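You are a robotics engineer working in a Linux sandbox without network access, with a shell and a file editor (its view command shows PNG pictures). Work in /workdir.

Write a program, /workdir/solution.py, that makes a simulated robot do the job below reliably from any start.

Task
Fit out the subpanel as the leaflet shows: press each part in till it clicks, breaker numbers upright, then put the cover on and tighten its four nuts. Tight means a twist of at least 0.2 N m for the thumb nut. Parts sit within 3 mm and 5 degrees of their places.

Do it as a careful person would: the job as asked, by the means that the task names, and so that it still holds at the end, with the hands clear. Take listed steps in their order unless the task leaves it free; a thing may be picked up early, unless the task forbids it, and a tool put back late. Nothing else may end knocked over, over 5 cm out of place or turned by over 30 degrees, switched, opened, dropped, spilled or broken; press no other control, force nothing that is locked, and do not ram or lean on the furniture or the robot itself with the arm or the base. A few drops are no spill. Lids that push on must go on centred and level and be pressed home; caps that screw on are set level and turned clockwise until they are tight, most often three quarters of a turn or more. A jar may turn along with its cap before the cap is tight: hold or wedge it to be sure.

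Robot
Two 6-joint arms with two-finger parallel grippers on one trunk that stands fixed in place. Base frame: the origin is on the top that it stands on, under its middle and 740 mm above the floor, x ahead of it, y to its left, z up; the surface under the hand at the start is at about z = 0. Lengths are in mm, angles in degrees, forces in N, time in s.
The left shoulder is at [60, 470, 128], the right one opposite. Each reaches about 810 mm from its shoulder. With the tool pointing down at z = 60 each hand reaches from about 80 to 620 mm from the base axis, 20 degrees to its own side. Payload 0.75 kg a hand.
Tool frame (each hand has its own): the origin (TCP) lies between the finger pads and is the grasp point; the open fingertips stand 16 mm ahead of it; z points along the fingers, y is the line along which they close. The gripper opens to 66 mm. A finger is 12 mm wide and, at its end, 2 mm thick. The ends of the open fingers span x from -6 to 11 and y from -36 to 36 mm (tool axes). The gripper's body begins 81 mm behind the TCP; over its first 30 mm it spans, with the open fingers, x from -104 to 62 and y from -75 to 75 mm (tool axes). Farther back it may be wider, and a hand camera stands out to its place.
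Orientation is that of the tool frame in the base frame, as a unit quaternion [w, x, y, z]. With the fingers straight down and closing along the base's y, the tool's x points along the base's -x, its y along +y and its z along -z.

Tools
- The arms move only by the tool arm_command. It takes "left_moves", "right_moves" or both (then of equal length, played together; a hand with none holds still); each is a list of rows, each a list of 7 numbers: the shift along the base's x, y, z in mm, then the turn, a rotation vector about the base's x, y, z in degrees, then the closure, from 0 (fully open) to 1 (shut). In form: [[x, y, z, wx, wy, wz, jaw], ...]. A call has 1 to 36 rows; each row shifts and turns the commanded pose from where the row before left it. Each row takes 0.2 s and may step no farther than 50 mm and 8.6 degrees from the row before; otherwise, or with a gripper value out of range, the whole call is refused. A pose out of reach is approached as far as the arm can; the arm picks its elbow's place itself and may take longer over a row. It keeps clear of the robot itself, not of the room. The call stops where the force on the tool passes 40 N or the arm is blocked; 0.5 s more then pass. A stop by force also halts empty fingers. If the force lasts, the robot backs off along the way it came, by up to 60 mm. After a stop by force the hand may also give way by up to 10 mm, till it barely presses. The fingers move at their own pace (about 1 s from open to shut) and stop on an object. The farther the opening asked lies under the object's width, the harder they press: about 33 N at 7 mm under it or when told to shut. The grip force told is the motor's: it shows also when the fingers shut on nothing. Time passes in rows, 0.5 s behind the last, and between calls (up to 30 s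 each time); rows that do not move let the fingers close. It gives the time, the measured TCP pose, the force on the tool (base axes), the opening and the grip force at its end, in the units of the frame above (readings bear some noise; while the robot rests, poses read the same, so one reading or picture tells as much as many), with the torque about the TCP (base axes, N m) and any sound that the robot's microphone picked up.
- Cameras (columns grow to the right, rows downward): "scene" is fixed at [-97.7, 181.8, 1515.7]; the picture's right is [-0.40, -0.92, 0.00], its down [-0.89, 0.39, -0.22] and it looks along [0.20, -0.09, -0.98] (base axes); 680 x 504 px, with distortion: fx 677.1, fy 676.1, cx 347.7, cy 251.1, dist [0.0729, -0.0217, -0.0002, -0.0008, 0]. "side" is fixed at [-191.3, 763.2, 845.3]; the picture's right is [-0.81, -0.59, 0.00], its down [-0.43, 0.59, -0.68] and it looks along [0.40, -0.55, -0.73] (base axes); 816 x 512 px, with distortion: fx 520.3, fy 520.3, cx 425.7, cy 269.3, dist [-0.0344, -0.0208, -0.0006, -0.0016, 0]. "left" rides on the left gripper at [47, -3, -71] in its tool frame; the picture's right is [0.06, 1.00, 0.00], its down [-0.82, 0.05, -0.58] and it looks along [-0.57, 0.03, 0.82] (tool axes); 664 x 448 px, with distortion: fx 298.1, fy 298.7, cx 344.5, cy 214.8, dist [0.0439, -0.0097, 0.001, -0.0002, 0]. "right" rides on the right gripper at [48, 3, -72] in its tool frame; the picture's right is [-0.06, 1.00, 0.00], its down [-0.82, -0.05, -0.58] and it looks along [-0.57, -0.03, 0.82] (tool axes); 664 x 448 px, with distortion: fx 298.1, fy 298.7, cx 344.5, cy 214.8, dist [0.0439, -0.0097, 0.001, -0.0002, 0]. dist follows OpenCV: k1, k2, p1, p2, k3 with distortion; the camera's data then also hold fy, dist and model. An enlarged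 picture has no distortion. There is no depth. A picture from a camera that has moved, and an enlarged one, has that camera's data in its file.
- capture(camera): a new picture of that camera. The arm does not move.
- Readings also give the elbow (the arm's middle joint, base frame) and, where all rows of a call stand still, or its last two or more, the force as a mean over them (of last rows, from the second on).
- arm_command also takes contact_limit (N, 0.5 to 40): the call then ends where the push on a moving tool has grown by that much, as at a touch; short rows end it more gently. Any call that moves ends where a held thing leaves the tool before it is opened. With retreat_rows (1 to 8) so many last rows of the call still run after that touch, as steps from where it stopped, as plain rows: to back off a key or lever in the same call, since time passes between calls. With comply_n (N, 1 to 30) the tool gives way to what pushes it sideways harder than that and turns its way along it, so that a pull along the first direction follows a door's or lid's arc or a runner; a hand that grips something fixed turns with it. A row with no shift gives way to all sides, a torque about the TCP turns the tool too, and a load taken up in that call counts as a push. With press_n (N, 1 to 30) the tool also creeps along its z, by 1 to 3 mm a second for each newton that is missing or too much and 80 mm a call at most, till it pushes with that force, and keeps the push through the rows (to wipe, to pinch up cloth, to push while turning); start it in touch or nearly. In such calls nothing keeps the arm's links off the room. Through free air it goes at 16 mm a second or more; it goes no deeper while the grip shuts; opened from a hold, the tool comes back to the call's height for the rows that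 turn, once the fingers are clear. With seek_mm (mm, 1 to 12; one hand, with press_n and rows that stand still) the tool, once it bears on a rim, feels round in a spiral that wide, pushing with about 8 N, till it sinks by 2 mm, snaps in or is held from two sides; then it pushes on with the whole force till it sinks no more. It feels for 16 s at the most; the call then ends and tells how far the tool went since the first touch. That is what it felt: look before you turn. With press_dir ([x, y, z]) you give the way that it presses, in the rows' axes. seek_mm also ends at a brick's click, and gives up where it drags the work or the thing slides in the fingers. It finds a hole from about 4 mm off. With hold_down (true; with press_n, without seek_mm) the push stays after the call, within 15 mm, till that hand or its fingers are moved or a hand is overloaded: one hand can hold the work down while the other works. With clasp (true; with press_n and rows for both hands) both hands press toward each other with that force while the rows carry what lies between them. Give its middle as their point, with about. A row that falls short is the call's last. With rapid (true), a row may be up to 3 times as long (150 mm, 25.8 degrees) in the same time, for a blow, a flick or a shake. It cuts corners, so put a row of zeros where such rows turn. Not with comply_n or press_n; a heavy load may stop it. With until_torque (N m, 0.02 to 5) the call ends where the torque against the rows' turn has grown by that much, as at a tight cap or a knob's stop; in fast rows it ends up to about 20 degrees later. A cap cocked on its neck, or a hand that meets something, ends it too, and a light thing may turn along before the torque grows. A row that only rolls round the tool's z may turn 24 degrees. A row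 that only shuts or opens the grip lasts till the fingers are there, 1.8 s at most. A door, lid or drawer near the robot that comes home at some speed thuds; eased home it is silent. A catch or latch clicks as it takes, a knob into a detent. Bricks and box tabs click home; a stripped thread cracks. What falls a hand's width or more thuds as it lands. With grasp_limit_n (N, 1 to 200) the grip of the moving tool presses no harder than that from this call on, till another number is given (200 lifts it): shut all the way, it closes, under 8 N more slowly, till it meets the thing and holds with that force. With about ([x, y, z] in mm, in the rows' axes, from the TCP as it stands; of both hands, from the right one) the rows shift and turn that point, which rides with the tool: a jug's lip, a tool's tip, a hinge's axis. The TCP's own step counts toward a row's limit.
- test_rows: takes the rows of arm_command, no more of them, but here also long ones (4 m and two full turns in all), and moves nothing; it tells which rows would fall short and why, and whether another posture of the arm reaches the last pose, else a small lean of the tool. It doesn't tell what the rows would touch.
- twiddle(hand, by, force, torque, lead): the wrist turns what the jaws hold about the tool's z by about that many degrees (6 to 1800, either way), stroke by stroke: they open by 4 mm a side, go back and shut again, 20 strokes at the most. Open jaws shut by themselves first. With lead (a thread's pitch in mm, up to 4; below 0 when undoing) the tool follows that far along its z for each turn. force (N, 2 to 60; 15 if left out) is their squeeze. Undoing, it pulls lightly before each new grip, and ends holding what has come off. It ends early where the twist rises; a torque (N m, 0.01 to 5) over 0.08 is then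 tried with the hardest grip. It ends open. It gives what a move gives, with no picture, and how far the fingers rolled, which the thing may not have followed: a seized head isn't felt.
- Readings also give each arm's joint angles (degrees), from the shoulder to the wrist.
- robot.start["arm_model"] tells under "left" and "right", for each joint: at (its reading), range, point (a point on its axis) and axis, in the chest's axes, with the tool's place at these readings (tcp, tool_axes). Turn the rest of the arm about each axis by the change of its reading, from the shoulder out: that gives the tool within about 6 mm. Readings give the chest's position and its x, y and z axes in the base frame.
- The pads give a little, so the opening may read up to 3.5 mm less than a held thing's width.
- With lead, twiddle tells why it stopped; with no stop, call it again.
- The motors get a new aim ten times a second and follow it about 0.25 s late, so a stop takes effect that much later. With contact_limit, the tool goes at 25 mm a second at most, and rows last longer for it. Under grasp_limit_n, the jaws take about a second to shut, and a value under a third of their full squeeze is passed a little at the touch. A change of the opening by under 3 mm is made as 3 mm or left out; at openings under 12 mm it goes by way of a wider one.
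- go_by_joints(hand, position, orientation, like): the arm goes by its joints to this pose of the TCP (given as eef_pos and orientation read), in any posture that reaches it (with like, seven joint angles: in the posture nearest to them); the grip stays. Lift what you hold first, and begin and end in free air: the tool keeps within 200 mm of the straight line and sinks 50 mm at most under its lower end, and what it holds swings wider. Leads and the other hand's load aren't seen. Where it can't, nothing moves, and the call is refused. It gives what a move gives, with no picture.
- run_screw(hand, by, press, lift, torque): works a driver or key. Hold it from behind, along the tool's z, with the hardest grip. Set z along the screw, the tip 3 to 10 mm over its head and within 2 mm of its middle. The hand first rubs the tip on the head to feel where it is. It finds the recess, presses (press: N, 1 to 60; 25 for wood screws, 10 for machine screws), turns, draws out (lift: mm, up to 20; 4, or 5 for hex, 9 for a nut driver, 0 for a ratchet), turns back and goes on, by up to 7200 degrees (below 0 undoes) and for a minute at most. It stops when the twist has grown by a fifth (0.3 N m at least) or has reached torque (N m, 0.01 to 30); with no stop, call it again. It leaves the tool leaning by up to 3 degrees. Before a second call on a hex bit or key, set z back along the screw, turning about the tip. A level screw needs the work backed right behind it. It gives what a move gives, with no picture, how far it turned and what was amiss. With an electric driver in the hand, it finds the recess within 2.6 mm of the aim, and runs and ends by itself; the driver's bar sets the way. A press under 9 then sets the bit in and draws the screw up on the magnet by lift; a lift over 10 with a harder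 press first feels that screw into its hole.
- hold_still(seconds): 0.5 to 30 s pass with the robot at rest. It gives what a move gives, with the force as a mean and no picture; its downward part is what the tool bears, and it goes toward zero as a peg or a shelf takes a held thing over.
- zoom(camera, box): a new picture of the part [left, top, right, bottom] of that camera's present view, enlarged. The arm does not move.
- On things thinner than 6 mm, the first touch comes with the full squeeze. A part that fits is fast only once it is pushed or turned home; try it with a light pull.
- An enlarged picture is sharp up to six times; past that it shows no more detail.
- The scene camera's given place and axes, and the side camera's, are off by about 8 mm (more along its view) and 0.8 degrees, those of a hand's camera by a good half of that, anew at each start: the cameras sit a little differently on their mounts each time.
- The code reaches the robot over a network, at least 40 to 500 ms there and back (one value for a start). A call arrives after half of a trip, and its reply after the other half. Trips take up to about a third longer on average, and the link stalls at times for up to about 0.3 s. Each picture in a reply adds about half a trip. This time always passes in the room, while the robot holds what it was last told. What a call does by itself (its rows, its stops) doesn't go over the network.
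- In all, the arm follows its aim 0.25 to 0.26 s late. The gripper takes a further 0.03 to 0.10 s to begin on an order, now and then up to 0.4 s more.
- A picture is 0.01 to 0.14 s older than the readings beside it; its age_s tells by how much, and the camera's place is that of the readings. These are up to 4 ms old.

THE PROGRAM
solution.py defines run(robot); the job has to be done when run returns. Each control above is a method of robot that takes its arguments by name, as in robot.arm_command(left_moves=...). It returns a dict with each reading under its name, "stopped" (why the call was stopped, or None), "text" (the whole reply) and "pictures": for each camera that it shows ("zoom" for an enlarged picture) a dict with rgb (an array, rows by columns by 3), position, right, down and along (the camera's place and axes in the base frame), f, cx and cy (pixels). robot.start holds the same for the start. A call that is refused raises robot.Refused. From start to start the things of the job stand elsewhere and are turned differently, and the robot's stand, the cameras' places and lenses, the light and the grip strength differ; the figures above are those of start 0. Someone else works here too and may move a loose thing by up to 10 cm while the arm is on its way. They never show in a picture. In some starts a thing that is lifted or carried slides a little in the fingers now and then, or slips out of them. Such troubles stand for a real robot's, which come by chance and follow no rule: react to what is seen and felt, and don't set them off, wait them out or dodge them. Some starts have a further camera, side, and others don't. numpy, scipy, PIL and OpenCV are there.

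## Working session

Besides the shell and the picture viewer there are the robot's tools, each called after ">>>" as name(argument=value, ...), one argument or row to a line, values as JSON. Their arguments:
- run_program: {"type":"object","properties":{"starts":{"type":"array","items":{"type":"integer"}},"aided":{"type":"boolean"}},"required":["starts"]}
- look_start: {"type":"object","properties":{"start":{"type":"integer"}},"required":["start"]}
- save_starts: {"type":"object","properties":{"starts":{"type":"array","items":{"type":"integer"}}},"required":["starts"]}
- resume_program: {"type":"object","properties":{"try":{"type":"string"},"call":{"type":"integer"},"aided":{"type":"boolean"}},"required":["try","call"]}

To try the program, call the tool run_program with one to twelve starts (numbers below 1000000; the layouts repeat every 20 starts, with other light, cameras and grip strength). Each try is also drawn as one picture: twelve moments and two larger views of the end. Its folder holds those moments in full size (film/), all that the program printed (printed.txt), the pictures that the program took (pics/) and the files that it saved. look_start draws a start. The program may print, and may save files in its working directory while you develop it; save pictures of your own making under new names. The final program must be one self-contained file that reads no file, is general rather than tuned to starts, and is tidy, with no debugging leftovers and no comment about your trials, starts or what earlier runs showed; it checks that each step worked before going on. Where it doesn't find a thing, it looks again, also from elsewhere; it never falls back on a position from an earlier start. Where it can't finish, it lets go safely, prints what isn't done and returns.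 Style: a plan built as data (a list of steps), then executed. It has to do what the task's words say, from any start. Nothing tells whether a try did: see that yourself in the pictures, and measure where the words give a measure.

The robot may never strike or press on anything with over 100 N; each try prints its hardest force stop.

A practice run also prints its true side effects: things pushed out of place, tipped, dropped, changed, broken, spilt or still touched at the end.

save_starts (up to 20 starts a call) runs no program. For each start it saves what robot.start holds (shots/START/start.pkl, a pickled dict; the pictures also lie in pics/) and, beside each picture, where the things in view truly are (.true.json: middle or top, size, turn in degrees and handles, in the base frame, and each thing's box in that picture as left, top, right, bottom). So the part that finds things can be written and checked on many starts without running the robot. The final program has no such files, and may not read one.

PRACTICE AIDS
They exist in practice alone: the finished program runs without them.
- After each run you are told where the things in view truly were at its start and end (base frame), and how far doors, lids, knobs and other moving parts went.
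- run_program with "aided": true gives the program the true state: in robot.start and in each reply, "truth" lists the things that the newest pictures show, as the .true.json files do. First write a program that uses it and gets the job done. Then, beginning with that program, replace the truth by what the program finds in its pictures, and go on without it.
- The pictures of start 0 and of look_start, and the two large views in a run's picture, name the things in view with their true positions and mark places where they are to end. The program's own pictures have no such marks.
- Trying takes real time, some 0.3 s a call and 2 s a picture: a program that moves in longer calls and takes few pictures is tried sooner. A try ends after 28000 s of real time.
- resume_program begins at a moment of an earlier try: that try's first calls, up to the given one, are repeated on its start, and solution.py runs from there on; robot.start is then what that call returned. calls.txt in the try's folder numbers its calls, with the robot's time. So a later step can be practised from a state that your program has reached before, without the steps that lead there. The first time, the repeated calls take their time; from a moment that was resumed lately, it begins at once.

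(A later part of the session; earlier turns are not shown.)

```bash
cd /workdir; cat src/a0_head.py src/a_geo.py src/b_models.py
```

```text
"""Fits out the subpanel: bushings, bars, lug covers, breakers, the cover and its four thumb nuts.

Lengths are in mm, angles in degrees, forces in N. Poses are 4 x 4 matrices in the base frame.
"""
from copy import copy
from dataclasses import dataclass, field
from functools import cached_property, lru_cache
from itertools import islice, product

import cv2
import numpy as np
from scipy.optimize import least_squares
from scipy.spatial.transform import Rotation


# ---------------------------------------------------------------- poses

def pose(position=(0, 0, 0), rotation=None):
    T = np.eye(4)
    T[:3, 3] = position
    if rotation is not None:
        T[:3, :3] = rotation
    return T


def turn(*degrees):
    """Rotation matrix of a rotation vector in degrees."""
    return Rotation.from_rotvec(np.ravel(degrees).astype(float), degrees=True).as_matrix()


def angles(R):
    return Rotation.from_matrix(R[:3, :3]).as_rotvec(degrees=True)


def inv(T):
    return pose(-T[:3, :3].T @ T[:3, 3], T[:3, :3].T)


def apply(T, points):
    return np.asarray(points, float) @ T[:3, :3].T + T[:3, 3]


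def nudge(six):
    return pose(six[:3], turn(six[3:]))


def six(T):
    return np.r_[T[:3, 3], angles(T)]


def gap(A, B):
    """The shift and turn, in base axes, that lead from pose A to pose B."""
    return np.r_[B[:3, 3] - A[:3, 3], angles(B[:3, :3] @ A[:3, :3].T)]


def shifted(T, *shift):
    return pose(shift) @ T


def level(x, y, yaw=0.0, z=0.0):
    return pose((x, y, z), turn(0, 0, yaw))


def yaw_of(T):
    return np.degrees(np.arctan2(T[1, 0], T[0, 0]))


def square(axes):
    """The rotation nearest to these three axes."""
    u, _, v = np.linalg.svd(np.array(axes, float).T)
    return u @ v


def unit(v):
    return v / np.maximum(np.linalg.norm(v, axis=-1, keepdims=True), 1e-9)


# ---------------------------------------------------------------- shapes

WOOD, WHITE, BLACK, DARK, GREY = (160, 138, 104), (210, 210, 208), (55, 55, 57), (62, 63, 66), (135, 140, 148)
YELLOW, RED, BLUE, GREEN, COPPER = (200, 163, 42), (168, 60, 58), (58, 90, 150), (50, 108, 66), (190, 110, 65)
METALS = STEEL, TIN, BRASS, SHEET = (185, 187, 191), (165, 165, 166), (158, 120, 54), (135, 142, 155)


def tone(rgb):
    """Colours in a space where a change of light is only an offset: brightness and two hues."""
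    mix = np.array([[0.2, 0.2, 0.2], [0.7, -0.7, 0.0], [0.4, 0.4, -0.8]], np.float32)
    return np.log(np.asarray(rgb, np.float32) + 14) @ mix.T


BOX_EDGES = [(a, a | bit) for bit in (1, 2, 4) for a in range(8) if not a & bit]
BOX_FACES = [(0, 2, 6, 4), (1, 3, 7, 5), (0, 1, 5, 4), (2, 3, 7, 6), (0, 1, 3, 2), (4, 5, 7, 6)]


def box(x, y, z, colour, weight=1.0):
    return np.array([(a, b, c) for c in z for b in y for a in x], float), colour, weight


class Shape:
    """Six-sided blocks (8 corners, colour, weight) and upright drums (x, y, radius, low, high, colour, weight)."""

    def __init__(self, blocks=(), drums=(), spacing=3.0):
        self.corners = np.array([b[0] for b in blocks], float).reshape(-1, 8, 3)
        self.drums = np.array([d[:5] for d in drums], float).reshape(-1, 5)
        solids = list(blocks) + list(drums)
        self.colours = np.array([s[-2] for s in solids], float)
        self.tops = self.colours  # their colours where they face up
        self.weights = np.array([s[-1] for s in solids], float)
        faces = self.corners[:, BOX_FACES]
        normals = unit(np.cross(faces[:, :, 2] - faces[:, :, 0], faces[:, :, 3] - faces[:, :, 1]))
        outward = faces.mean(2) - self.corners.mean(1)[:, None]
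        self.normals = normals * np.sign((normals * outward).sum(-1, keepdims=True))
        self.offsets = (self.normals * faces.mean(2)).sum(-1)
        points, tangents, owner = [], [], []

        def steps(length):
            n = max(1, int(round(length / spacing)))
            return (np.arange(n)[:, None] + 0.5) / n

        for i, c in enumerate(self.corners):
            for a, b in BOX_EDGES:
                t = steps(np.linalg.norm(c[b] - c[a]))
                points.append(c[a] + t * (c[b] - c[a]))
                tangents.append(np.tile(unit(c[b] - c[a]), (len(t), 1)))
                owner += [i] * len(t)
        for i, (x, y, r, low, high) in enumerate(self.drums):
            for z in (low, high):
                a = 2 * np.pi * steps(2 * np.pi * r + 10 * spacing)[:, 0]
                points.append(np.c_[x + r * np.cos(a), y + r * np.sin(a), z + 0 * a])
                tangents.append(np.c_[-np.sin(a), np.cos(a), 0 * a])
                owner += [len(self.corners) + i] * len(a)
        self.points, self.tangents, self.owner = np.vstack(points), np.vstack(tangents), np.array(owner)
        self.size = np.ptp(self.points, axis=0)
        self.centre = self.points.min(0) + self.size / 2
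        self.radius = np.linalg.norm(self.points - self.centre, axis=1).max() + spacing

    @cached_property
    def glaring(self):
        """The same shape with a lamp mirrored in its metal."""
        twin, metal = copy(self), [[tuple(colour) in METALS] for colour in self.colours]
        twin.tops = np.where(metal, np.minimum(1.7 * self.colours, 255), self.colours)
        return twin

    def tones(self, solids, upward):
        upward = np.clip(upward, 0, 1)[..., None]
        return tone(0.7 * (1 - upward) * self.colours[solids] + upward * self.tops[solids])

    @cached_property
    def skin(self):
        """About 400 points spread over the surface, with their normals and the numbers of their solids."""
        cell, found = np.sqrt(self.size @ np.roll(self.size, 1) / 230), []
        ticks = np.arange(-self.radius // cell, self.radius // cell + 1) * cell + cell / 2
        for axis, across, along in (sign * np.roll(np.eye(3), k, 0) for k in range(3) for sign in (1, -1)):
            eye = self.centre + 1e4 * axis
            rays = unit(np.array([a * across + b * along for a in ticks for b in ticks]) - 1e4 * axis)
            depth, solid, normal = self.cast(eye, rays)
            hit = np.isfinite(depth)
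            found.append((eye + depth[hit, None] * rays[hit], normal[hit], solid[hit]))
        return [np.concatenate(column) for column in zip(*found)]

    def outline(self, eye):
        """Points on the edges, with the drums' flanks as seen from eye: places, directions, weights."""
        points, tangents, owner = [self.points], [self.tangents], [self.owner]
        for i, (x, y, r, low, high) in enumerate(self.drums):
            away = np.hypot(eye[0] - x, eye[1] - y)
            side = np.arccos(min(r / max(away, 1e-6), 1.0))
            a = np.arctan2(eye[1] - y, eye[0] - x) + np.repeat([side, -side], 5)
            z = np.tile(low + (high - low) * np.linspace(0.15, 0.85, 5), 2)
            points.append(np.c_[x + r * np.cos(a), y + r * np.sin(a), z])
            tangents.append(np.tile([0.0, 0.0, 1.0], (10, 1)))
            owner.append(np.full(10, len(self.corners) + i))
        return np.vstack(points), np.vstack(tangents), self.weights[np.concatenate(owner)]

    def distance(self, points):
        """About how far the nearest of the points lies outside the shape."""
        nearest = [(np.einsum("bfk,nk->nbf", self.normals, points) - self.offsets).max(-1).min(initial=np.inf)]
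        for x, y, r, low, high in self.drums:
            aside = np.hypot(points[:, 0] - x, points[:, 1] - y) - r
            nearest.append(np.max([aside, low - points[:, 2], points[:, 2] - high], 0).min())
        return min(nearest)

    def cast(self, eye, rays):
        """Where rays from eye first meet the shape: distance, solid and surface normal."""
        n, rays = len(rays), np.where(np.abs(rays) < 1e-9, 1e-9, rays)
        depth, solid, normal = np.full(n, np.inf), np.zeros(n, int), np.zeros((n, 3))
        for i, (normals, offsets) in enumerate(zip(self.normals, self.offsets)):
            rate = normals @ rays.T
            t = (offsets - normals @ eye)[:, None] / np.where(np.abs(rate) < 1e-12, 1e-12, rate)
            entry = np.where(rate < 0, t, -np.inf)
            near, far = entry.max(0), np.where(rate >= 0, t, np.inf).min(0)
            hit = (near <= far) & (near > 0) & (near < depth)
            depth[hit], solid[hit], normal[hit] = near[hit], i, normals[entry[:, hit].argmax(0)]
        flat = (rays[:, :2] ** 2).sum(1)
        for i, (x, y, r, low, high) in enumerate(self.drums):
            off = eye[:2] - (x, y)
            middle = -(rays[:, :2] @ off) / flat
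            half = middle ** 2 - (off @ off - r * r) / flat
            root = np.sqrt(np.maximum(half, 0))
            a, b = (low - eye[2]) / rays[:, 2], (high - eye[2]) / rays[:, 2]
            near = np.maximum(middle - root, np.minimum(a, b))
            hit = (half > 0) & (near <= np.minimum(middle + root, np.maximum(a, b))) & (near > 0) & (near < depth)
            flank = np.c_[(off + near[hit, None] * rays[hit, :2]) / r, np.zeros(hit.sum())]
            lid = np.outer(-np.sign(rays[hit, 2]), (0, 0, 1))
            depth[hit], solid[hit] = near[hit], len(self.corners) + i
            normal[hit] = np.where((near > middle - root)[hit, None], lid, flank)
        return depth, solid, normal


# ---------------------------------------------------------------- pictures

TABLE = np.array([[-40, -700], [680, 700]])  # the corners of the area where things may be
WORKTOP = np.array([[50, -510], [560, 600]])  # and of that where they may be put


def within(area, points):
    return ((points[..., :2] >= area[0]) & (points[..., :2] <= area[1])).all(-1)


class Picture:
    """A camera's picture with its lens and its place. hand lists the fingers that show in it."""

    def __init__(self, data):
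        self.rgb = np.asarray(data["rgb"])
        self.size = np.array(self.rgb.shape[1::-1])
        self.focal = np.array([data["f"], data.get("fy", data["f"])], float)
        self.centre = np.array([data["cx"], data["cy"]], float) - 0.5
        self.dist = np.asarray(data.get("dist", np.zeros(5)), float)
        self.place = pose(data["position"], square([data["right"], data["down"], data["along"]]))
        self.hand = []

    @property
    def eye(self):
        return self.place[:3, 3]

    @lru_cache(14)
    def tones(self, blur):
        return tone(cv2.GaussianBlur(self.rgb.astype(np.float32), (0, 0), blur))

    @cached_property
    def tint(self):
        """How far light and colour cast shift the tone of the wooden top, which is the yellowest wide face."""
        off = self.tones(1.2)[::6, ::6] - tone(WOOD)
        rays = self.rays(np.indices(off.shape[:2])[::-1].transpose(1, 2, 0) * 6.0)
        off = off[(np.abs(off) < (0.45, 0.15, 0.22)).all(-1) & within(WORKTOP, self.eye - rays * self.eye[2] / rays[..., 2:])]
        return np.median(off[off[:, 2] > np.percentile(off[:, 2], 85) - 0.07], axis=0) if len(off) > 50 else np.zeros(3)

    def project(self, points):
        """Where points of the camera's own frame show."""
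        flat = points[..., :2] / np.maximum(points[..., 2:], 1e-3)
        x, y = flat[..., 0], flat[..., 1]
        k1, k2, p1, p2, k3 = self.dist
        r2 = np.minimum(x * x + y * y, 3.0)
        gain = 1 + r2 * (k1 + r2 * (k2 + r2 * k3))
        bent = np.stack([x * gain + 2 * p1 * x * y + p2 * (r2 + 2 * x * x),
                         y * gain + 2 * p2 * x * y + p1 * (r2 + 2 * y * y)], -1)
        return bent * self.focal + self.centre

    def pixels(self, points):
        return self.project(apply(inv(self.place), points))

    def rays(self, pixels):
        points = np.ones(np.shape(pixels)[:-1] + (3,))
        points[..., :2] = (pixels - self.centre) / self.focal
        for _ in range(4):
            points[..., :2] += (pixels - self.project(points)) / self.focal
        return unit(points) @ self.place[:3, :3].T

    def scale(self, T):
        """Pixels to a millimetre at that pose."""
        return self.focal[0] / np.linalg.norm(T[:3, 3] - self.eye)

    def inside(self, pixels, margin=3):
        return ((pixels >= margin) & (pixels <= self.size - 1 - margin)).all(-1)

    def shows(self, points, scene):
        """Which of the points lie in the picture and behind nothing of the scene."""
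        offsets = points - self.eye
        shown = (offsets @ self.place[:3, 2] > 8) & self.inside(self.pixels(points))
        depth, _ = trace([*scene, *self.hand], self.eye, unit(offsets[shown]))
        shown[shown] = depth > np.linalg.norm(offsets[shown], axis=1) - 0.15
        return shown


def sample(image, pixels):
    grid = pixels.reshape(len(pixels), -1, 2).astype(np.float32)
    values = cv2.remap(image, grid, None, cv2.INTER_LINEAR, borderMode=cv2.BORDER_REPLICATE)
    return values.reshape(pixels.shape[:-1] + image.shape[2:])


def trace(scene, eye, rays):
    """What rays from the eye meet in a scene, a list of (shape, pose): the distance and the tone."""
    depth, tones = np.full(len(rays), np.inf), np.tile(tone(WOOD), (len(rays), 1))
    for shape, T in scene:
        toward = apply(T, shape.centre) - eye
        near = np.flatnonzero(toward @ toward - (rays @ toward) ** 2 < shape.radius ** 2)
        if len(near):
            distance, solid, normal = shape.cast(apply(inv(T), eye), rays[near] @ T[:3, :3])
            hit = distance < depth[near]
            depth[near[hit]], tones[near[hit]] = distance[hit], shape.tones(solid[hit], normal[hit] @ T[2, :3])
    return depth, tones


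class Relief:
    """A map, round some points, of the greatest height that the scene has within reach of each place."""

    CELL = 2.0

    def __init__(self, scene, points, reach=0):
        self.corner = points[:, :2].min(0) - reach - self.CELL
        grid = np.indices(self.cells(points[:, :2].max(0) + reach) + 2).transpose(1, 2, 0) * self.CELL + self.corner
        eye = np.r_[grid.mean((0, 1)), 1e6]
        depth, _ = trace(scene, eye, unit(np.dstack([grid, 0 * grid[..., 0]]).reshape(-1, 3) - eye))
        round_about = cv2.getStructuringElement(cv2.MORPH_ELLIPSE, (2 * int(reach / self.CELL) + 1,) * 2)
        self.heights = cv2.dilate(np.maximum(eye[2] - depth, 0).reshape(grid.shape[:2]), round_about)

    def cells(self, points):
        return np.round((points[..., :2] - self.corner) / self.CELL).astype(int)

    def lift(self, points):
        """How far a body with these points has to rise so that it just rests on the scene."""
        cells = np.clip(self.cells(points), 0, np.array(self.heights.shape) - 1)
        return (self.heights[cells[..., 0], cells[..., 1]] - points[..., 2]).max(-1)


class Edges:
    """The edges of a shape that a picture should show, at most so many points of them, and the step of tone across."""

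    def __init__(self, picture, shape, T, others=(), gap=1.5, most=5000):
        self.picture, scene = picture, [(shape, T), *others]
        self.points, self.tangents, self.weights = shape.outline(apply(inv(T), picture.eye))
        self.keep((self.weights > 0) & picture.shows(apply(T, self.points), scene))
        pixels, normals = self.at(T)
        plus, minus = (trace(scene + picture.hand, picture.eye, picture.rays(pixels + s * gap * normals))[1] for s in (1, -1))
        contrast = np.linalg.norm(plus - minus, axis=1)
        self.weights = self.weights * np.clip(contrast / 0.35, 0.25, 1)
        clear = np.flatnonzero(contrast > 0.06)
        clear = clear[np.linspace(0, len(clear) - 1, min(len(clear), most)).astype(int)]
        self.steps = (plus - minus)[clear]
        self.keep(clear)

    def keep(self, chosen):
        self.points, self.tangents, self.weights = self.points[chosen], self.tangents[chosen], self.weights[chosen]

    def at(self, T):
        pixels = self.picture.pixels(apply(T, self.points))
        along = unit(self.picture.pixels(apply(T, self.points + 0.1 * self.tangents)) - pixels)
        return pixels, along[:, ::-1] * (1, -1)

    def likeness(self, steps):
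        """How well seen steps of tone (edges, trials, 3) agree with the expected ones, from -1 to 1."""
        want = self.steps[:, None]
        return 2 * (steps * want).sum(-1) / ((steps ** 2).sum(-1) + (want ** 2).sum(-1) + 0.005)

    def search(self, T, reach):
        """Looks across each edge for its step: the pixels found, the edge's normals and how sure each find is."""
        pixels, normals = self.at(T)
        offsets = np.arange(-reach - 2, reach + 2.01, 0.5)
        strip = sample(self.picture.tones(0.7 if reach <= 5 else 1.2), pixels[:, None] + offsets[:, None] * normals[:, None])
        slope = ((strip[:, 5:-3] - strip[:, 3:-5]) * unit(self.steps)[:, None]).sum(-1)
        alike = self.likeness(strip[:, 8:] - strip[:, :-8])
        offsets = offsets[4:-4]
        peak = (slope[:, 1:-1] >= slope[:, :-2]) & (slope[:, 1:-1] > slope[:, 2:]) & (slope[:, 1:-1] > 0.01)
        merit = peak * alike[:, 1:-1] * (1 - 0.5 * (offsets[1:-1] / reach) ** 2)
        best, rows = merit.argmax(1) + 1, np.arange(len(pixels))
        a, b, c = slope[rows, best - 1], slope[rows, best], slope[rows, best + 1]
        found = offsets[best] + 0.25 * np.clip((a - c) / np.minimum(a - 2 * b + c, -1e-9), -1, 1)
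        sure = np.clip((alike[rows, best] - 0.25) / 0.4, 0, 1) * (merit.max(1) > 0)
        return pixels + found[:, None] * normals, normals, sure

    def misses(self, T, goals, normals, frame):
        """How many pixels each edge lies off its goal, and what shifts and turns of the frame do to that."""
        points = apply(T, self.points)
        pixels = self.picture.pixels(points)
        slopes = np.stack([((self.picture.pixels(points + 0.01 * axis) - pixels) * normals).sum(1) * 100
                           for axis in frame[:3, :3].T], 1)
        return ((goals - pixels) * normals).sum(1), np.c_[slopes, np.radians(np.cross(apply(inv(frame), points), slopes))]


def fit(pictures, shape, T, spread, others=(), reaches=(8, 5, 3, 2), pivot=np.eye(4), prior=None):
    """Moves a shape onto its edges in the pictures. spread is how far it may be off the prior, along and about
    the axes of pivot, a pose in its own frame. Returns its pose, the share of its edges found and the covariance."""
    prior, stiffness = T if prior is None else prior, np.diag(1 / np.square(spread))
    for i, reach in enumerate(reaches):
        if i % 2 == 0:
            views = [edges for picture in pictures if len((edges := Edges(picture, shape, T, others)).points) >= 8]
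            if not views:
                return T, 0.0, np.linalg.inv(stiffness)
        goals, normals, sure = zip(*(edges.search(T, reach) for edges in views))
        weights, sure = np.concatenate([edges.weights for edges in views]), np.concatenate(sure)
        for _ in range(4):
            miss, J = map(np.concatenate, zip(*(e.misses(T, *found, T @ pivot) for e, *found in zip(views, goals, normals))))
            w = weights * sure / (1 + (miss / (0.3 * reach)) ** 2) ** 2
            normal = J.T @ (J * w[:, None]) + stiffness
            drift = six(inv(T @ pivot) @ prior @ pivot)
            T = T @ pivot @ nudge(np.linalg.solve(normal, J.T @ (w * miss) + stiffness @ drift)) @ inv(pivot)
    hits = np.split(sure * (np.abs(miss) < 1.2), np.cumsum([len(edges.weights) for edges in views])[:-1])
    shares = [np.average(hit, weights=edges.weights) + 1e-3 for hit, edges in zip(hits, views)]
    return T, np.exp(np.average(np.log(shares), weights=[len(hit) ** 0.5 for hit in hits])), np.linalg.inv(normal)


def sweep(picture, shape, T, reach, others=(), rolls=(0,), step=3):
    """Slides the shape's edges over the picture, by turning the camera; returns the pose where they agree best."""
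    edges = Edges(picture, shape, T, others, 2.5, 250)
    if len(edges.points) < 8:
        return T
    ticks = np.degrees(np.arange(-reach, reach + 0.1, step) / picture.focal[0])
    trials = Rotation.from_rotvec([(a, b, c) for a in ticks for b in ticks for c in rolls], degrees=True).as_matrix()
    across, back = 2.5 * edges.at(T)[1][:, None], inv(picture.place)
    seen, tones, scores = apply(back @ T, edges.points), picture.tones(1.5), []
    for chunk in np.array_split(trials, len(trials) // 2000 + 1):
        pixels = picture.project(np.einsum("kij,nj->nki", chunk, seen, optimize=True).astype(np.float32))
        alike = edges.likeness(sample(tones, pixels + across) - sample(tones, pixels - across))
        scores.append(edges.weights @ np.maximum(alike, 0))
    return picture.place @ pose(rotation=trials[np.concatenate(scores).argmax()]) @ back @ T


# ---------------------------------------------------------------- the things of the job

FLOOR, RIM, SLOT, PITCH = 14.0, 67.5, 26.5, 1.25
HOLES = [(-82, 75), (-82, 0), (-82, -75)]
LUGS = [(76.1, 21), (76.1, -21)]
STUDS = [(-104, 134), (104, -134), (104, 134), (-104, -134)]


def both(span):
    return span, (-span[1], -span[0])


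def disc(x, y, radius, z, colour):
    return x, y, radius, z - 0.3, z + 0.02, colour, 1.0


def panel_shape():
    blocks = [box((-118, 118), (-166, 166), (0, 10), WOOD, 0), box((-117, 117), (-147, 147), (0, FLOOR), GREY, 0),
              box((-48.3, 38.5), (-108, 108), (FLOOR, 19.5), DARK),
              box((8.9, 29.7), (-104.4, 104.4), (19.5, 19.7), COPPER)]
    blocks += [box(x, (-148, 148), (0, RIM), GREY, 0.5) for x in both((115, 118))]
    blocks += [box((-118, 118), y, (0, RIM), GREY, 0.5) for y in both((145, 148))]
    blocks += [box(x, y, (64, RIM), GREY, 0.5) for x in both((92.8, 115)) for y in both((122.8, 145))]
    blocks += [box(x, (-108, 108), (19.5, 26), DARK) for x in ((-48.3, -43.2), (33.4, 38.5))]
    blocks += [box((11.5, 27.3), (y - 0.8, y + 0.8), (19.7, 27.4), (150, 75, 40), 0.5)
               for y in SLOT * (np.arange(8) - 3.5)]
    blocks += [box((38.5, x), (y - 5, y + 5), (FLOOR, 14.5), COPPER) for x, y in LUGS]
    for y, colour in ((86.1, WHITE), (-86.1, GREEN)):
        blocks += [box((62.8, 89.6), (y - 34.5, y + 34.5), (FLOOR, 14.3), colour, 0)]
        blocks += [box(x, (y - 34.5, y + 34.5), (FLOOR, 18), colour) for x in ((62.8, 66.6), (85.8, 89.6))]
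        blocks += [box((62.8, 89.6), (y + a, y + b), (FLOOR, 18), colour) for a, b in both((30.7, 34.5))]
    drums = [(x, y, 3.8, RIM, 81.4, STEEL, 0.5) for x, y in STUDS]
    drums += [(x, y, 7.9, FLOOR, 30, STEEL, 1.0) for x, y in LUGS]
    drums += [disc(x, y, 11, FLOOR, (85, 70, 48)) for x, y in HOLES]
    return Shape(blocks, drums, 4.0)


def leaflet_shape():
    front = [(x + 148 * up, y, 257 * up) for up in (0, 1) for y in (-210, 210) for x in (0, 2)]
    return Shape([(np.array(front, float), (225, 222, 210), 1.0)], spacing=10.0)


def cover_shape():
    blocks = [box(x, (-148, 148), (0, 2), SHEET) for x in ((-118, -28.4), (18.3, 118))]
    blocks += [box((-28.4, 18.3), y, (0, 2), SHEET) for y in both((106.8, 148))]
    blocks += [box((36.3, 47.7), (-34.5, 34.5), (2, 24.5), BLACK, 0.5), box((-70.8, -34.4), (-106.2, 106.2), (2, 2.1), WHITE)]
    return Shape(blocks, [disc(x, y, 4.4, 2, WOOD) for x, y in STUDS], 4.0)


def breaker_shape(colour, poles=1):
    more = SLOT / 2 * (poles - 1)
    blocks = [box((-38, 38), (-12.6 - more, 12.6 + more), (0, 46), BLACK),
              box((-22, 22), (-12.6 - more, 12.6 + more), (46, 60), colour),
              box((-2, 6.4), (-5.5 - more, 5.5 + more), (60, 69), BLACK, 0.5)]
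    return Shape(blocks, [(-30.5, y, 3.9, 46, 47, STEEL, 1.0) for y in {-more, more}], 2.5)


def bar_shape(colour):
    return Shape([box((-9.1, 9.1), (-30, 30), (0, 15), colour),
                  box((-5.1, 5.1), (-28, 28), (15, 25.1), TIN)], spacing=2.0)


def round_shape(neck, shoulder, radius, top, colour, bore, mouth, shade):
    return Shape([], [(0, 0, radius, shoulder, top, colour, 1.0), (0, 0, neck, 0, shoulder, colour, 0.5),
                      disc(0, 0, bore, top, shade), disc(0, 0, mouth, 0.28, shade)], 2.0)


def cap_shape():
    return Shape([], [(0, 0, 12.5, 0, 22, YELLOW, 1), (0, 0, 11.5, 22, 23, YELLOW, 0), disc(0, 0, 9, 0.28, (80, 62, 15))], 2)


@dataclass(eq=False)
class Kind:
    """A kind of thing, with its origin in the middle of its underside."""
    name: str
    shape: Shape
    period: float = 360  # the turn after which it looks the same; 0 if it is round
    width: float = 0  # to fit it, the fingers close on this width, along its x,
    grip: float = 0  # with their tips at this height,
    handle: float = 0  # this far along its x
    entry: float = 0  # how far over its seat it first meets the panel
    sunk: float = 3.5  # and under which height it is in
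    top: float = 0  # the height at which fingertips press it home,
    straddle: float = 0  # with this opening
    pinches: tuple = ()  # where it can be held if it has fallen: the axis to close along, the width, the middle
    faces_robot: bool = False


def breaker(name, colour, poles=1):
    more = SLOT * (poles - 1)
    pinches = [(0, 44, (0, y, 54)) for y in {0, -more / 2, more / 2}] + [(2, 46, (x, 0, 23)) for x in (-31, 31)]
    pinches += [(1, 25.2 + more, (x, 0, z)) for x, z in ((0, 46), (0, 28), (0, 12), (-24, 26), (24, 26))]
    return Kind(name, breaker_shape(colour, poles), 360, 44, 48.5, entry=6.5, top=60, straddle=30, pinches=pinches)


def bar(name, colour):
    pinches = [(axis, width, (0, y, z)) for axis, width, z in ((0, 10.2, 21), (0, 18.2, 8), (2, 25.1, 12.5)) for y in (0, -20, 20)]
    return Kind(name, bar_shape(colour), 180, 10.2, 18, entry=4, sunk=2.6, top=25.1, pinches=pinches + [(1, 56, (0, 0, 21)), (1, 60, (0, 0, 9))])


PANEL = Kind("panel", panel_shape(), faces_robot=True)
LEAFLET = Kind("leaflet", leaflet_shape(), faces_robot=True)
COVER = Kind("cover", cover_shape(), 360, 12, 5, handle=42, entry=14.5, pinches=[(0, 12, (42, 0, 13))])
BUSHING = Kind("bushing", round_shape(10.7, 9, 16, 22, WHITE, 7.3, 7.3, (85, 85, 85)), 0, 32, 13.5, entry=9,
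               top=22, straddle=22, pinches=[(0, 32, (0, 0, 15.5)), (2, 22, (0, 0, 11))])
LUG_COVER = Kind("lug cover", cap_shape(), 0, 25, 11, entry=18, sunk=7, top=23, pinches=[(0, 25, (0, 0, 12)), (2, 23, (0, 0, 11.5))])
NUT = Kind("thumb nut", round_shape(8.3, 5.3, 12.8, 14.6, BRASS, 4.05, 4.7, (70, 45, 15)), 0, 25.6, 3.5, entry=11.8, sunk=10.1,
           pinches=[(0, 25.6, (0, 0, 10)), (0, 25.6, (0, 0, 7)), (2, 14.6, (0, 0, 7.3))])
NEUTRAL_BAR, GROUND_BAR = bar("neutral bar", (178, 174, 168)), bar("ground bar", GREEN)
DOUBLE_BREAKER, RED_BREAKER = breaker("double breaker", BLACK, 2), breaker("red breaker", RED)
BLUE_BREAKER, YELLOW_BREAKER = breaker("blue breaker", BLUE), breaker("yellow breaker", YELLOW)
```

```bash
cd /workdir; cat src/e_ways.py src/z_plan.py src/build.py; cat dev/t_rank.py dev/t_feat.py dev/drops.py dev/main.py dev/harness.py
```

```text
# ---------------------------------------------------------------- ways to hold and carry

TILTS = (0, 8, 16, 24, 34, 45)
WAYS = [(False, 0), (False, 8), (False, 16), (True, 0), (True, 8), (False, 24), (True, 16), (True, 24),
        (False, 34), (True, 34), (False, 45), (True, 45)]  # by way of the table or not, and the last tilt; best first


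def fallen(T):
    """0 for a thing that is upright, 1 for one on its side, 2 for one upside down."""
    return int(T[2, 2] < 0.7) + int(T[2, 2] < -0.7)


@dataclass(eq=False)
class Thing:
    kind: Kind
    pose: np.ndarray
    fitted: bool = False
    lost: bool = False
    sought: bool = False  # in vain

    @property
    def stands(self):
        return self.pose[2, 2] > 0.988 and self.pose[2, 3] < 3


@dataclass
class Hold:
    """A way in which an arm holds a thing that has the given pose: grasp is the tool's pose in the thing's frame."""
    arm: Arm
    pose: np.ndarray
    grasp: np.ndarray
    width: float
    slack: float  # how much wider than that the fingers open
    cost: float = 0.0

    @property
    def tool(self):
        return self.pose @ self.grasp

    @property
    def opening(self):
        return min(self.width + self.slack, OPEN)


def fitting_grasp(kind, spin, tilt):
    """The grasp with which a thing is fitted, turned by spin and tilted about the closing line."""
    height = kind.grip + 4 * np.cos(np.radians(tilt)) + 6 * abs(np.sin(np.radians(tilt)))
    return level(kind.handle, 0, 90 + spin, height) @ DOWN @ pose(rotation=turn(0, tilt, 0)) @ pose(-PADS)


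@lru_cache(None)
def all_grasps(kind):
    """Every grasp at the kind's pinches in which the fingers touch it nowhere else: (grasp, width)."""
    grasps = []
    for (axis, width, middle), angle, flip in product(kind.pinches, range(0, 360, 10), (0, 180)):
        R = np.roll(np.eye(3), axis - 1, 0) @ turn(0, angle, 0) @ turn(0, 0, flip)
        depth = 5 if kind.period or axis < 2 else kind.shape.size[0] / 2 - 3.5  # the tips reach past a bore
        grasp = pose(middle, R) @ pose((-3.5, 0, depth - TIP))
        if kind.shape.distance(apply(grasp, finger_shape(round(width + 2)).points)) > 0:
            spins = range(0, 180, 15) if axis < 2 and not kind.period else (0,)
            grasps += [(level(0, 0, spin) @ grasp, width) for spin in spins]
    return grasps


def stances(grasp):
    """The tilts of the tool at which a thing in this grasp can be set down, and how far it then has to settle."""
    axis = grasp[2] if abs(grasp[2, 1]) < 0.7 else grasp[0]
    tilts = [(90 * k - np.degrees(np.arctan2(axis[0], axis[2])) + 180) % 360 - 180 for k in range(4)]
    return [(tilt - settle * np.sign(tilt), settle) for tilt in tilts for settle in (0, 6, 12) if 0 <= abs(tilt) - settle < 53]


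def room(tool, opening, others, tips=True):
    """How far the hand, with or without its fingertips, stays from the table and the other things."""
    points = hand_points(round(opening))
    points = apply(tool, points if tips else points[points[:, 2] < 5])
    near = [(shape, T) for shape, T in others if np.linalg.norm(points - apply(T, shape.centre), axis=1).min() < shape.radius + 15]
    return min([points[:, 2].min() + 6, *(shape.distance(apply(inv(T), points)) for shape, T in near)])


class Ways:
    """The ways in which the arms can hold and carry one thing among the others."""

    def __init__(self, thing, arms, others, misses):
        self.thing, self.kind, self.arms, self.others, self.misses = thing, thing.kind, arms, others, misses

    def rated(self, hold):
        """Whether the hold is in reach and has room; sets its cost."""
        arm, tool = hold.arm, hold.tool
        swings = (-35, 35) if self.kind is NUT and hold.pose[2, 3] > RIM + 3 else (0,)
        span = max(arm.chain.span(hold.pose @ level(0, 0, swing) @ hold.grasp) for swing in swings)
        if span > Chain.STRETCH or (spare := room(tool, hold.opening, self.others)) < 1.5 or (q := arm.joints(tool)) is None:
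            return False
        if tool[2, 2] > -0.9 and arm.joints(arm.leaned(shifted(tool, 0, 0, 140))) is None:
            return False
        above = room(shifted(tool, 0, 0, 9), hold.opening, self.others)
        missed = sum(np.abs(gap(tool, other)).max() < 12 for other in self.misses)
        hold.cost += 0.3 * max(12 - spare, 0) + max(12 - above, 0) + 0.1 * max(span - 570, 0) + (q[5] / 120) ** 2 + 3 * missed
        return True

    def holds(self, arm, place, tilt, slack):
        """The best hold with this tilt on the upright thing at that place, for each grasp that symmetry keeps apart."""
        kind, best = self.kind, {}
        for spin in np.arange(0, 360, 180 if kind.period else 15):
            key = spin if kind.period == 360 else 0
            hold = Hold(arm, place @ level(0, 0, spin - key), fitting_grasp(kind, key, tilt), kind.width, slack)
            if self.rated(hold):
                best[key] = min(hold, best.get(key, hold), key=lambda choice: choice.cost)
        return best

    def carry(self, arm, start, end, tilt):
        """The best pair of holds, at the start and at the end, with which this arm can carry the thing, or None."""
        ends = self.holds(arm, end, tilt, 8)
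        starts = self.holds(arm, start, tilt, 16) if ends else {}
        return min(((starts[key], ends[key]) for key in starts if key in ends), key=cost_of, default=None)

    @cached_property
    def clearance(self):
        """A map of how far each place of the worktop is from its border and the other things."""
        relief = Relief(self.others, WORKTOP)
        free = np.pad(relief.heights[1:-1, 1:-1] == 0, 1).astype(np.uint8)
        relief.heights = -relief.CELL * cv2.distanceTransform(free, cv2.DIST_L2, 5)
        return relief

    def free_places(self, arms, rest, yaws, roomy, apart):
        """Poses of the thing on the table, turned from the pose rest, that are clear of the rest; the best first."""
        spots = np.mgrid[80:520:12, -500:580:12, 0:1].reshape(3, -1).T
        spans = np.max([np.linalg.norm((spots - arm.chain.shoulder)[:, :2], axis=1) for arm in arms], 0)
        spots, spans, places = spots[spans < 640], spans[spans < 640], []
        for yaw in yaws:
            spare = -self.clearance.lift(spots[:, None] + apply(level(0, 0, yaw) @ rest, self.kind.shape.skin[0][::4]) * (1, 1, 0))
            costs = np.abs(spans - 400).clip(50) + 0.15 * np.linalg.norm(spots - self.thing.pose[:3, 3], axis=1)
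            costs = np.where(spare > 16, costs + 2 * np.maximum(roomy - spare, 0), np.inf)
            for _ in range(max(24 // len(yaws), 5)):
                best = costs.argmin()
                places += [(costs[best], *spots[best, :2], yaw)] if np.isfinite(costs[best]) else []
                costs[np.linalg.norm(spots - spots[best], axis=1) < apart] = np.inf
        return [level(*place) @ rest for _, *place in sorted(places)]

    def relay(self, tilt, finishers, goal):
        """A carry to a place on the table from which one of the finishers (arm, tilt) takes the thing to the goal."""
        starts = [(min(hold.cost for hold in holds.values()), arm, signed) for arm in self.arms for signed in {tilt, -tilt}
                  if (holds := self.holds(arm, self.thing.pose, signed, 16))]
        for (_, arm, signed), (last, last_tilt) in product(sorted(starts, key=lambda start: start[0]), finishers):
            places = self.free_places((arm, last), np.eye(4), range(0, 360, 45) if self.kind.period else (0,), 50, 20)
            pairs = ((cost_of(pair) + cost_of(rest), pair) for place in places
                     if (pair := self.carry(arm, self.thing.pose, place, signed)) and (rest := self.carry(last, place, goal, last_tilt)))
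            if pairs := list(islice(pairs, 4)):
                return min(pairs, key=lambda choice: choice[0])[1]
        return None

    def landings(self, hold, tilt):
        """The holds in which the arm, with the tool at this tilt, sets the thing down on a free place; the best first."""
        shape, held = self.kind.shape, DOWN @ pose(rotation=turn(0, tilt, 0)) @ inv(hold.grasp)
        rest = shifted(held, *-apply(held, shape.centre)[:2], -apply(held, shape.points)[:, 2].min())
        if apply(rest @ hold.grasp, hand_points(round(hold.opening)))[:, 2].min() < 2:
            return []
        places = self.free_places([hold.arm], rest, range(0, 360, 30), 50 if self.kind is COVER else 110, 70)
        ends = [Hold(hold.arm, place, hold.grasp, hold.width, hold.slack, 0.04 * rank) for rank, place in enumerate(places)]
        return sorted(filter(self.rated, ends), key=lambda end: end.cost + abs(end.arm.joints(end.tool)[3]) / 20)

    def righting(self, start, must_turn=False):
        """The first of the carries that get the thing from the pose start to stand upright on a free place, or None."""
        plans = []
        for (grasp, width), arm in product(all_grasps(self.kind), self.arms):
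            hold, tool = Hold(arm, start, grasp, width, 12), start @ grasp
            lean = np.degrees(np.arccos(np.clip(-tool[2, 2], -1, 1)))
            if lean < 53 and abs(tool[2, 1]) < 0.72:
                lever = np.linalg.norm(apply(grasp, PADS) - self.kind.shape.centre)
                hold.cost = (lean / 40) ** 2 + 8 * tool[2, 1] ** 2 + lever / 40 + max(width - 52, 0) / 4
                turns = [((tilt / 40) ** 2 + settle / 8 + 6 * left, tilt, left) for tilt, settle in stances(grasp)
                         if (left := fallen(DOWN @ pose(rotation=turn(0, tilt, 0)) @ inv(grasp))) <= fallen(start) - must_turn]
                if turns and self.rated(hold):
                    plans += [(hold.cost + cost, hold, tilt, left) for cost, tilt, left in turns]
        pairs = ((hold, end, left) for _, hold, tilt, left in sorted(plans, key=lambda plan: plan[0])[:60]
                 for end in self.landings(hold, tilt)[:3 if must_turn else 14])
        return next(((hold, end) for hold, end, left in islice(pairs, 4 if must_turn else 40)
                     if not left or self.righting(end.pose, True)), None)


def cost_of(holds):
    return sum(hold.cost for hold in holds)


def route(candidates, goal):
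    """The next carry that brings one of several like things toward the goal: the thing, the holds at the start
    and at the end, and whether that end is the goal. What no arm can carry all the way goes by way of the table."""
    first = candidates[0]
    finishers = lru_cache(None)(lambda size: [(arm, tilt) for arm in first.arms for tilt in {size, -size}
                                              if first.holds(arm, goal, tilt, 8)])
    for by_table, size in WAYS:
        if by_table:
            hops = (([(ways.thing, pair) for ways in candidates if (pair := ways.relay(tilt, finishers(size), goal))]
                     for tilt in TILTS) if finishers(size) and first.kind is not COVER else ())
            hops = next(filter(None, hops), [])
        else:
            hops = [(ways.thing, pair) for ways in candidates for arm, tilt in finishers(size)
                    if (pair := ways.carry(arm, ways.thing.pose, goal, tilt))]
        if hops:
            thing, pair = min(hops, key=lambda hop: cost_of(hop[1]))
            return thing, *pair, not by_table
    return None


# ---------------------------------------------------------------- the plan

@dataclass(eq=False)
class Step:
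    name: str
    action: object
    kind: Kind
    seat: np.ndarray  # in the panel's frame
    beside: tuple = (0, 0)  # it comes down at this offset, clear of its neighbour


SINGLES = [RED_BREAKER, BLUE_BREAKER, YELLOW_BREAKER, RED_BREAKER, RED_BREAKER, BLUE_BREAKER]
PLAN = [
    *(Step(f"bushing {i + 1}", Job.press_in, BUSHING, level(*hole, z=5)) for i, hole in enumerate(HOLES)),
    Step("neutral bar", Job.press_in, NEUTRAL_BAR, level(76.2, 86.1, z=FLOOR)),
    Step("ground bar", Job.press_in, GROUND_BAR, level(76.2, -86.1, z=FLOOR)),
    *(Step(f"lug cover {i + 1}", Job.press_in, LUG_COVER, level(*lug, z=FLOOR)) for i, lug in enumerate(LUGS)),
    Step("main breaker in slots 1 and 2", Job.press_in, DOUBLE_BREAKER, level(-5, 3 * SLOT, z=19.5)),
    *(Step(f"{kind.name} in slot {i + 3}", Job.press_in, kind, level(-5, (1.5 - i) * SLOT, z=19.5), (0, -7))
      for i, kind in enumerate(SINGLES)),
    Step("cover", Job.lay_on, COVER, level(0, 0, z=RIM)),
    *(Step(f"thumb nut {i + 1}", Job.screw_on, NUT, level(*stud, z=71.7)) for i, stud in enumerate(STUDS)),
]


def attempt(job, name, action, tries):
    """Runs an action till it works, letting go after each setback; returns whether it worked."""
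    for _ in range(tries):
        try:
            action()
            return True
        except Failed as reason:
            print(f"{name}: {reason}")
            LOG("FAILED", name, reason)  #DBG
            job.let_go()
            CHECKPOINT(job, "failed", step=name)  #DBG
    return False


def carry_out(job, step):
    job.tidy_up(step.kind)
    step.action(job, step)


def run(robot):
    job, undone = Job(robot), list(PLAN)
    if attempt(job, "getting ready", job.get_ready, 3):
        while undone and attempt(job, undone[0].name, lambda: carry_out(job, undone[0]), 7):
            undone.pop(0)
    for arm in job.arms:
        attempt(job, "taking the hands clear", lambda: job.park(arm), 2)
    print("Not done: " + ", ".join(step.name for step in undone) if undone else "The subpanel is fitted out and closed.")
import glob,sys,os
here=os.path.dirname(os.path.abspath(__file__))
text=''.join(open(f).read() for f in sorted(glob.glob(here+'/[a-z]*_*.py')))
open(here+'/../dev/sol.py','w').write(text+'\n\ndef LOG(*a):\n    pass\n')
if 'final' in sys.argv: open(here+'/../solution.py','w').write(''.join(l for l in text.splitlines(True) if '#DBG' not in l))
from harness import *
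from sol import *
import sys,glob,drops,vis
def merit(t,top):
    T,flat,score,hue,support,stray,fall,topple=t
    return score*hue**.5+0.6*support/top-0.5*stray+0.06*flat-0.03*np.clip(fall-2,0,8)-0.08*np.clip(topple-0.5,0,2)
ims=[]
for g in sorted(glob.glob('/workdir/feats/'+sys.argv[1])):
    f,trials=pickle.load(open(g,'rb')); kind,guesses,others,pics,T0,ok=restore(f)
    top=max(max(t[4] for t in trials),.02); trials.sort(key=lambda t:-merit(t,top)); a=trials[0]
    b=next(t for t in trials if differ(kind,t[0],a[0]))
    d=lambda t:f'{merit(t,top):.2f} f{fallen(t[0])} {t[0][2,2]:+.2f} F{t[1]} e{t[2]:.2f} h{t[3]:.2f} s{t[4]/top:.2f} x{t[5]:.2f} d{t[6]:.0f} t{t[7]:.1f}'
    name=f[5:8]+f.split('start')[1][:-4].replace('/insp','')
    print(name,kind.name[:7],f'{top:.2f}','NEW' if differ(kind,a[0],T0) else '   ',d(a),'|',d(b))
    ims.append(drops.sheet(Thing(kind,a[0]),pics,others,f'{name} f{fallen(a[0])}',True))
for k in range(0,len(ims),27): vis.save(f'/tmp/r{k//27}.png',vis.grid([cv2.resize(i,None,fx=.8,fy=.8,interpolation=cv2.INTER_AREA) for i in ims[k:k+27]],3))
"""features of all candidate poses for the saved inspections -> feats/NAME.pkl"""
from harness import *
from sol import *
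import sys,sol
os.makedirs('/workdir/feats',exist_ok=True)
for f in open('/workdir/dev/cases.txt').read().split()[int(sys.argv[1])::2]:
    out='/workdir/feats/'+f[5:].replace('/','_')
    if os.path.exists(out): continue
    kind,guesses,others,pics,T0,ok=restore(f); t=time.time()
    pickle.dump((f,identify(pics,kind,guesses,others)),open(out,'wb')); print(f,kind.name,round(time.time()-t),flush=True)
"""dev only: drops each part once on purpose, and draws what the search makes of it."""
from harness import *
import sol, dbg, vis
from sol import *
from harness import LOG
STATE={'armed':False,'job':None,'rng':None,'seat':None,'modes':None}
_send=Arm.send; _glide=Arm.glide; _inspect=Job.inspect; _close=Job.close_views; _over=Job.overview
def glide(self,goal,scene,cargo=()):
    job=STATE['job']
    STATE['now']=bool(STATE['armed'] and len(cargo) and np.linalg.norm((goal@job.load.held)[:2,3]-STATE['seat'][:2,3])<15)
    try: return _glide(self,goal,scene,cargo)
    finally: STATE['now']=False
def send(self,aims,**o):
    if not STATE.get('now'): return _send(self,aims,**o)
    job,rng=STATE['job'],STATE['rng']; STATE['now']=STATE['armed']=False
    P=np.array([(inv(job.panel.pose)@self.placed(q)@job.load.held)[:3,3] for q in aims])
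    out=np.maximum(np.abs(P[:,0])-118,np.abs(P[:,1])-148)
    mode=rng.choice(STATE['modes'])
    wall=int(np.argmax(out<0))
    k={'wall':wall-1+rng.integers(-1,1),'in':rng.integers(wall,max(len(aims)-3,wall+1)),'any':rng.integers(2,len(aims)-2)}[mode]
    k=int(np.clip(k,1,len(aims)-3)); LOG('DROP',job.load.thing.kind.name,mode,P[k+1])
    _send(self,aims[:k][:-1][:max(k-3,0)]) if k>33 else None
    first=max(k-3,0) if k>33 else 0
    part=aims[first:k+3]; poses=[self.chain.forward(q)[0] for q in [self.aim,*part]]
    rows=[[*map(float,gap(a,b)),1.0 if i+first<k else max(0,1-(self.holding+10)/OPEN)] for i,(a,b) in enumerate(zip(poses,poses[1:]))]
    self.aim=part[-1]; self.holding=0.0; self.jaw=min(self.opening+10,OPEN)
    self.call(self.robot.arm_command,**{self.side+'_moves':rows})
    raise Failed('dropped on purpose')
LAST={}
def close_views(self,*a):
    LAST['pics']=_close(self,*a); return LAST['pics']
def slim(pics):
    return pics
def overview(self):
    pics=_over(self)
    if self.first_pictures:
        slim(self.first_pictures)
        with open(f'look_{REC[0].n}.pkl','wb') as f: P(f).dump((self,pics))
    return pics
def sheet(thing,pics,others,title,ok):
    ims=[]
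    for p in pics:
        c=apply(thing.pose,thing.kind.shape.centre); r=int(np.clip(thing.kind.shape.radius*p.scale(pose(c))*1.3,50,300)); 
        im=dbg.overlay(p,[(thing.kind.shape,thing.pose)],2,others=others); u=np.clip(p.pixels(c),0,p.size).astype(int)*2+600
        im=cv2.resize(cv2.copyMakeBorder(im,600,600,600,600,0)[u[1]-2*r:u[1]+2*r,u[0]-2*r:u[0]+2*r],(200,200),interpolation=cv2.INTER_AREA); ims.append(im)
    while len(ims)<3: ims.append(np.zeros((200,200,3),np.uint8))
    im=np.hstack(ims); cv2.putText(im,title,(3,14),0,.5,(0,255,0) if ok else (255,0,0),2); return im
def inspect(self,thing,guesses):
    old=thing.pose; ok=_inspect(self,thing,guesses); n=REC[0].n
    with open(f'insp_{n}.pkl','wb') as f: P(f).dump((thing.kind,guesses,self.scene(thing),slim(LAST['pics']),thing.pose,ok))
    shown=Thing(thing.kind,thing.pose if ok else guesses[0])
    vis.save(f'insp_{n:04d}.png',sheet(shown,LAST['pics'],self.scene(thing),f'{os.getcwd().split("_")[-1]} #{n} {thing.kind.name} f{fallen(shown.pose)}',ok))
    return ok
Arm.send,Arm.glide,Job.inspect,Job.close_views,Job.overview=send,glide,inspect,close_views,overview
def arm_for(job,step,seed,modes=('wall','wall','in','any')):
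    STATE.update(armed=True,job=job,rng=np.random.default_rng(seed),seat=job.panel.pose@step.seat,modes=modes)
from harness import *
from sol import *
from harness import LOG
import traceback
import drops
TRIES=[6]; DROP=set()
def steps(job,first=0,last=99,skip=()):
    for i,step in list(enumerate(PLAN))[first:last]:
        if i in skip: continue
        checkpoint(job,step.name,step=step.name)
        if i in DROP: drops.arm_for(job,step,int(abs(job.panel.pose[0,3])*1000)+i)
        try:
            if not attempt(job,step.name,lambda: carry_out(job,step),TRIES[0]): print('GAVE UP',step.name); LOG('GAVE UP',step.name); return
        except Exception: LOG(traceback.format_exc()); print('CRASH at',step.name); return
    checkpoint(job,'end',step='end')
    for arm in job.arms: job.park(arm)
    print('DONE')
def ready(robot):
    job=Job(Rec(robot)); assert attempt(job,'ready',job.get_ready,2); return job
def fresh(robot,last=99,skip=()):
    steps(ready(robot),0,last,skip)
def resume(robot,n=99,skip=()):
    job,x=auto_restore(robot); i=[s.name for s in PLAN].index(x['step'])
    steps(job,i,i+n,skip)
import os; os.environ['OMP_NUM_THREADS']=os.environ['OPENBLAS_NUM_THREADS']='1'
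import sys,pickle,time,numpy as np,cv2
cv2.setNumThreads(1)
import sol
np.set_printoptions(precision=2,suppress=True,linewidth=200)
LOGF=[None]; REC=[None]
def LOG(*a):
    if LOGF[0] is None: LOGF[0]=open('log.txt','a')
    r=REC[0]
    print(f'#{r.n if r else 0}',*[round(float(x),2) if isinstance(x,(float,np.floating)) else x for x in a],file=LOGF[0],flush=True)
sol.LOG=LOG
SKIP=('time_s','left_','right_','chest ','stops so far')
class Rec:
    def __init__(s,robot,n=0): s._r=robot; s.n=n; s.start=robot.start; s.Refused=robot.Refused; REC[0]=s; s.f=open('replies.pkl','ab')
    def __getattr__(s,k):
        f=getattr(s._r,k)
        def call(**a):
            try: r=f(**a)
            except s.Refused as e: s.n+=1; LOG('REFUSED',k,e); raise
            s.n+=1
            extra=[l for l in r['text'].split('\n') if not l.startswith(SKIP) and 'joints allow' not in l] if k not in('capture','zoom') else []
            if extra or r['stopped']: LOG('>>',k,r['stopped'],extra)
            pickle.dump((s.n,k,a,{x:y for x,y in r.items() if x not in('pictures',)}),s.f); s.f.flush()
            return r
        return call
KINDS={v.name:v for v in vars(sol).values() if isinstance(v,sol.Kind)}; KINDS.update({'step '+v.name:v for v in sol.PLAN})
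SHAPES={id(v.shape):k for k,v in KINDS.items() if isinstance(v,sol.Kind)}; KINDS.update({'shape '+k:KINDS[k].shape for k in SHAPES.values()})
class P(pickle.Pickler):
    def persistent_id(s,o): return 'shape '+SHAPES[id(o)] if id(o) in SHAPES else 'step '+o.name if isinstance(o,sol.Step) else o.name if isinstance(o,sol.Kind) else 'robot' if isinstance(o,Rec) else None
def checkpoint(job,name=None,**extra):
    n=REC[0].n
    with open(f'ck_{n}.pkl','wb') as f: P(f).dump((job,extra))
    LOG('checkpoint',name)
def restore(path,robot=None):
    rec=Rec(robot,int(path.split('_')[-1][:-4])) if robot else None
    class U(pickle.Unpickler):
        def persistent_load(s,i): return rec if i=='robot' else KINDS[i]
    return U(open(path,'rb')).load()
sol.CHECKPOINT=checkpoint
def replay(job,d,upto):
    f=open(d+'/replies.pkl','rb'); aims={a.side:a.chain.forward(a.aim)[0] for a in job.arms}
    while True:
        try: n,k,args,r=pickle.load(f)
        except EOFError: break
        if n>upto: break
        for arm in job.arms:
            s=arm.side
            if k=='arm_command' and s+'_moves' in args:
                for row in args[s+'_moves']: aims[s]=sol.pose(aims[s][:3,3]+row[:3],sol.turn(row[3:6])@aims[s][:3,:3]); arm.jaw=66*(1-row[6])
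                arm.read(r); arm.aim=arm.chain.solve(aims[s],arm.q)
    if REC[0]: REC[0].n=upto
FROM=['/workdir/runs/0[2-9][0-9]*']
def auto_restore(robot):
    import glob
    t=robot.start['time_s']; c=[]
    for f in glob.glob(FROM[0]+'/ck_*.pkl'):
        try:
            job,_=restore(f)
        except Exception: continue
        r=max((a.reply for a in job.arms),key=lambda r:r['time_s'])
        c.append((sum(np.abs(np.subtract(r[s+'_eef_pos'],robot.start[s+'_eef_pos'])).sum() for s in ('left','right'))+.02*abs(r['time_s']-t),f))
    d,f=min(c); out=restore(f,robot); LOG('restored',f,d); return out
```

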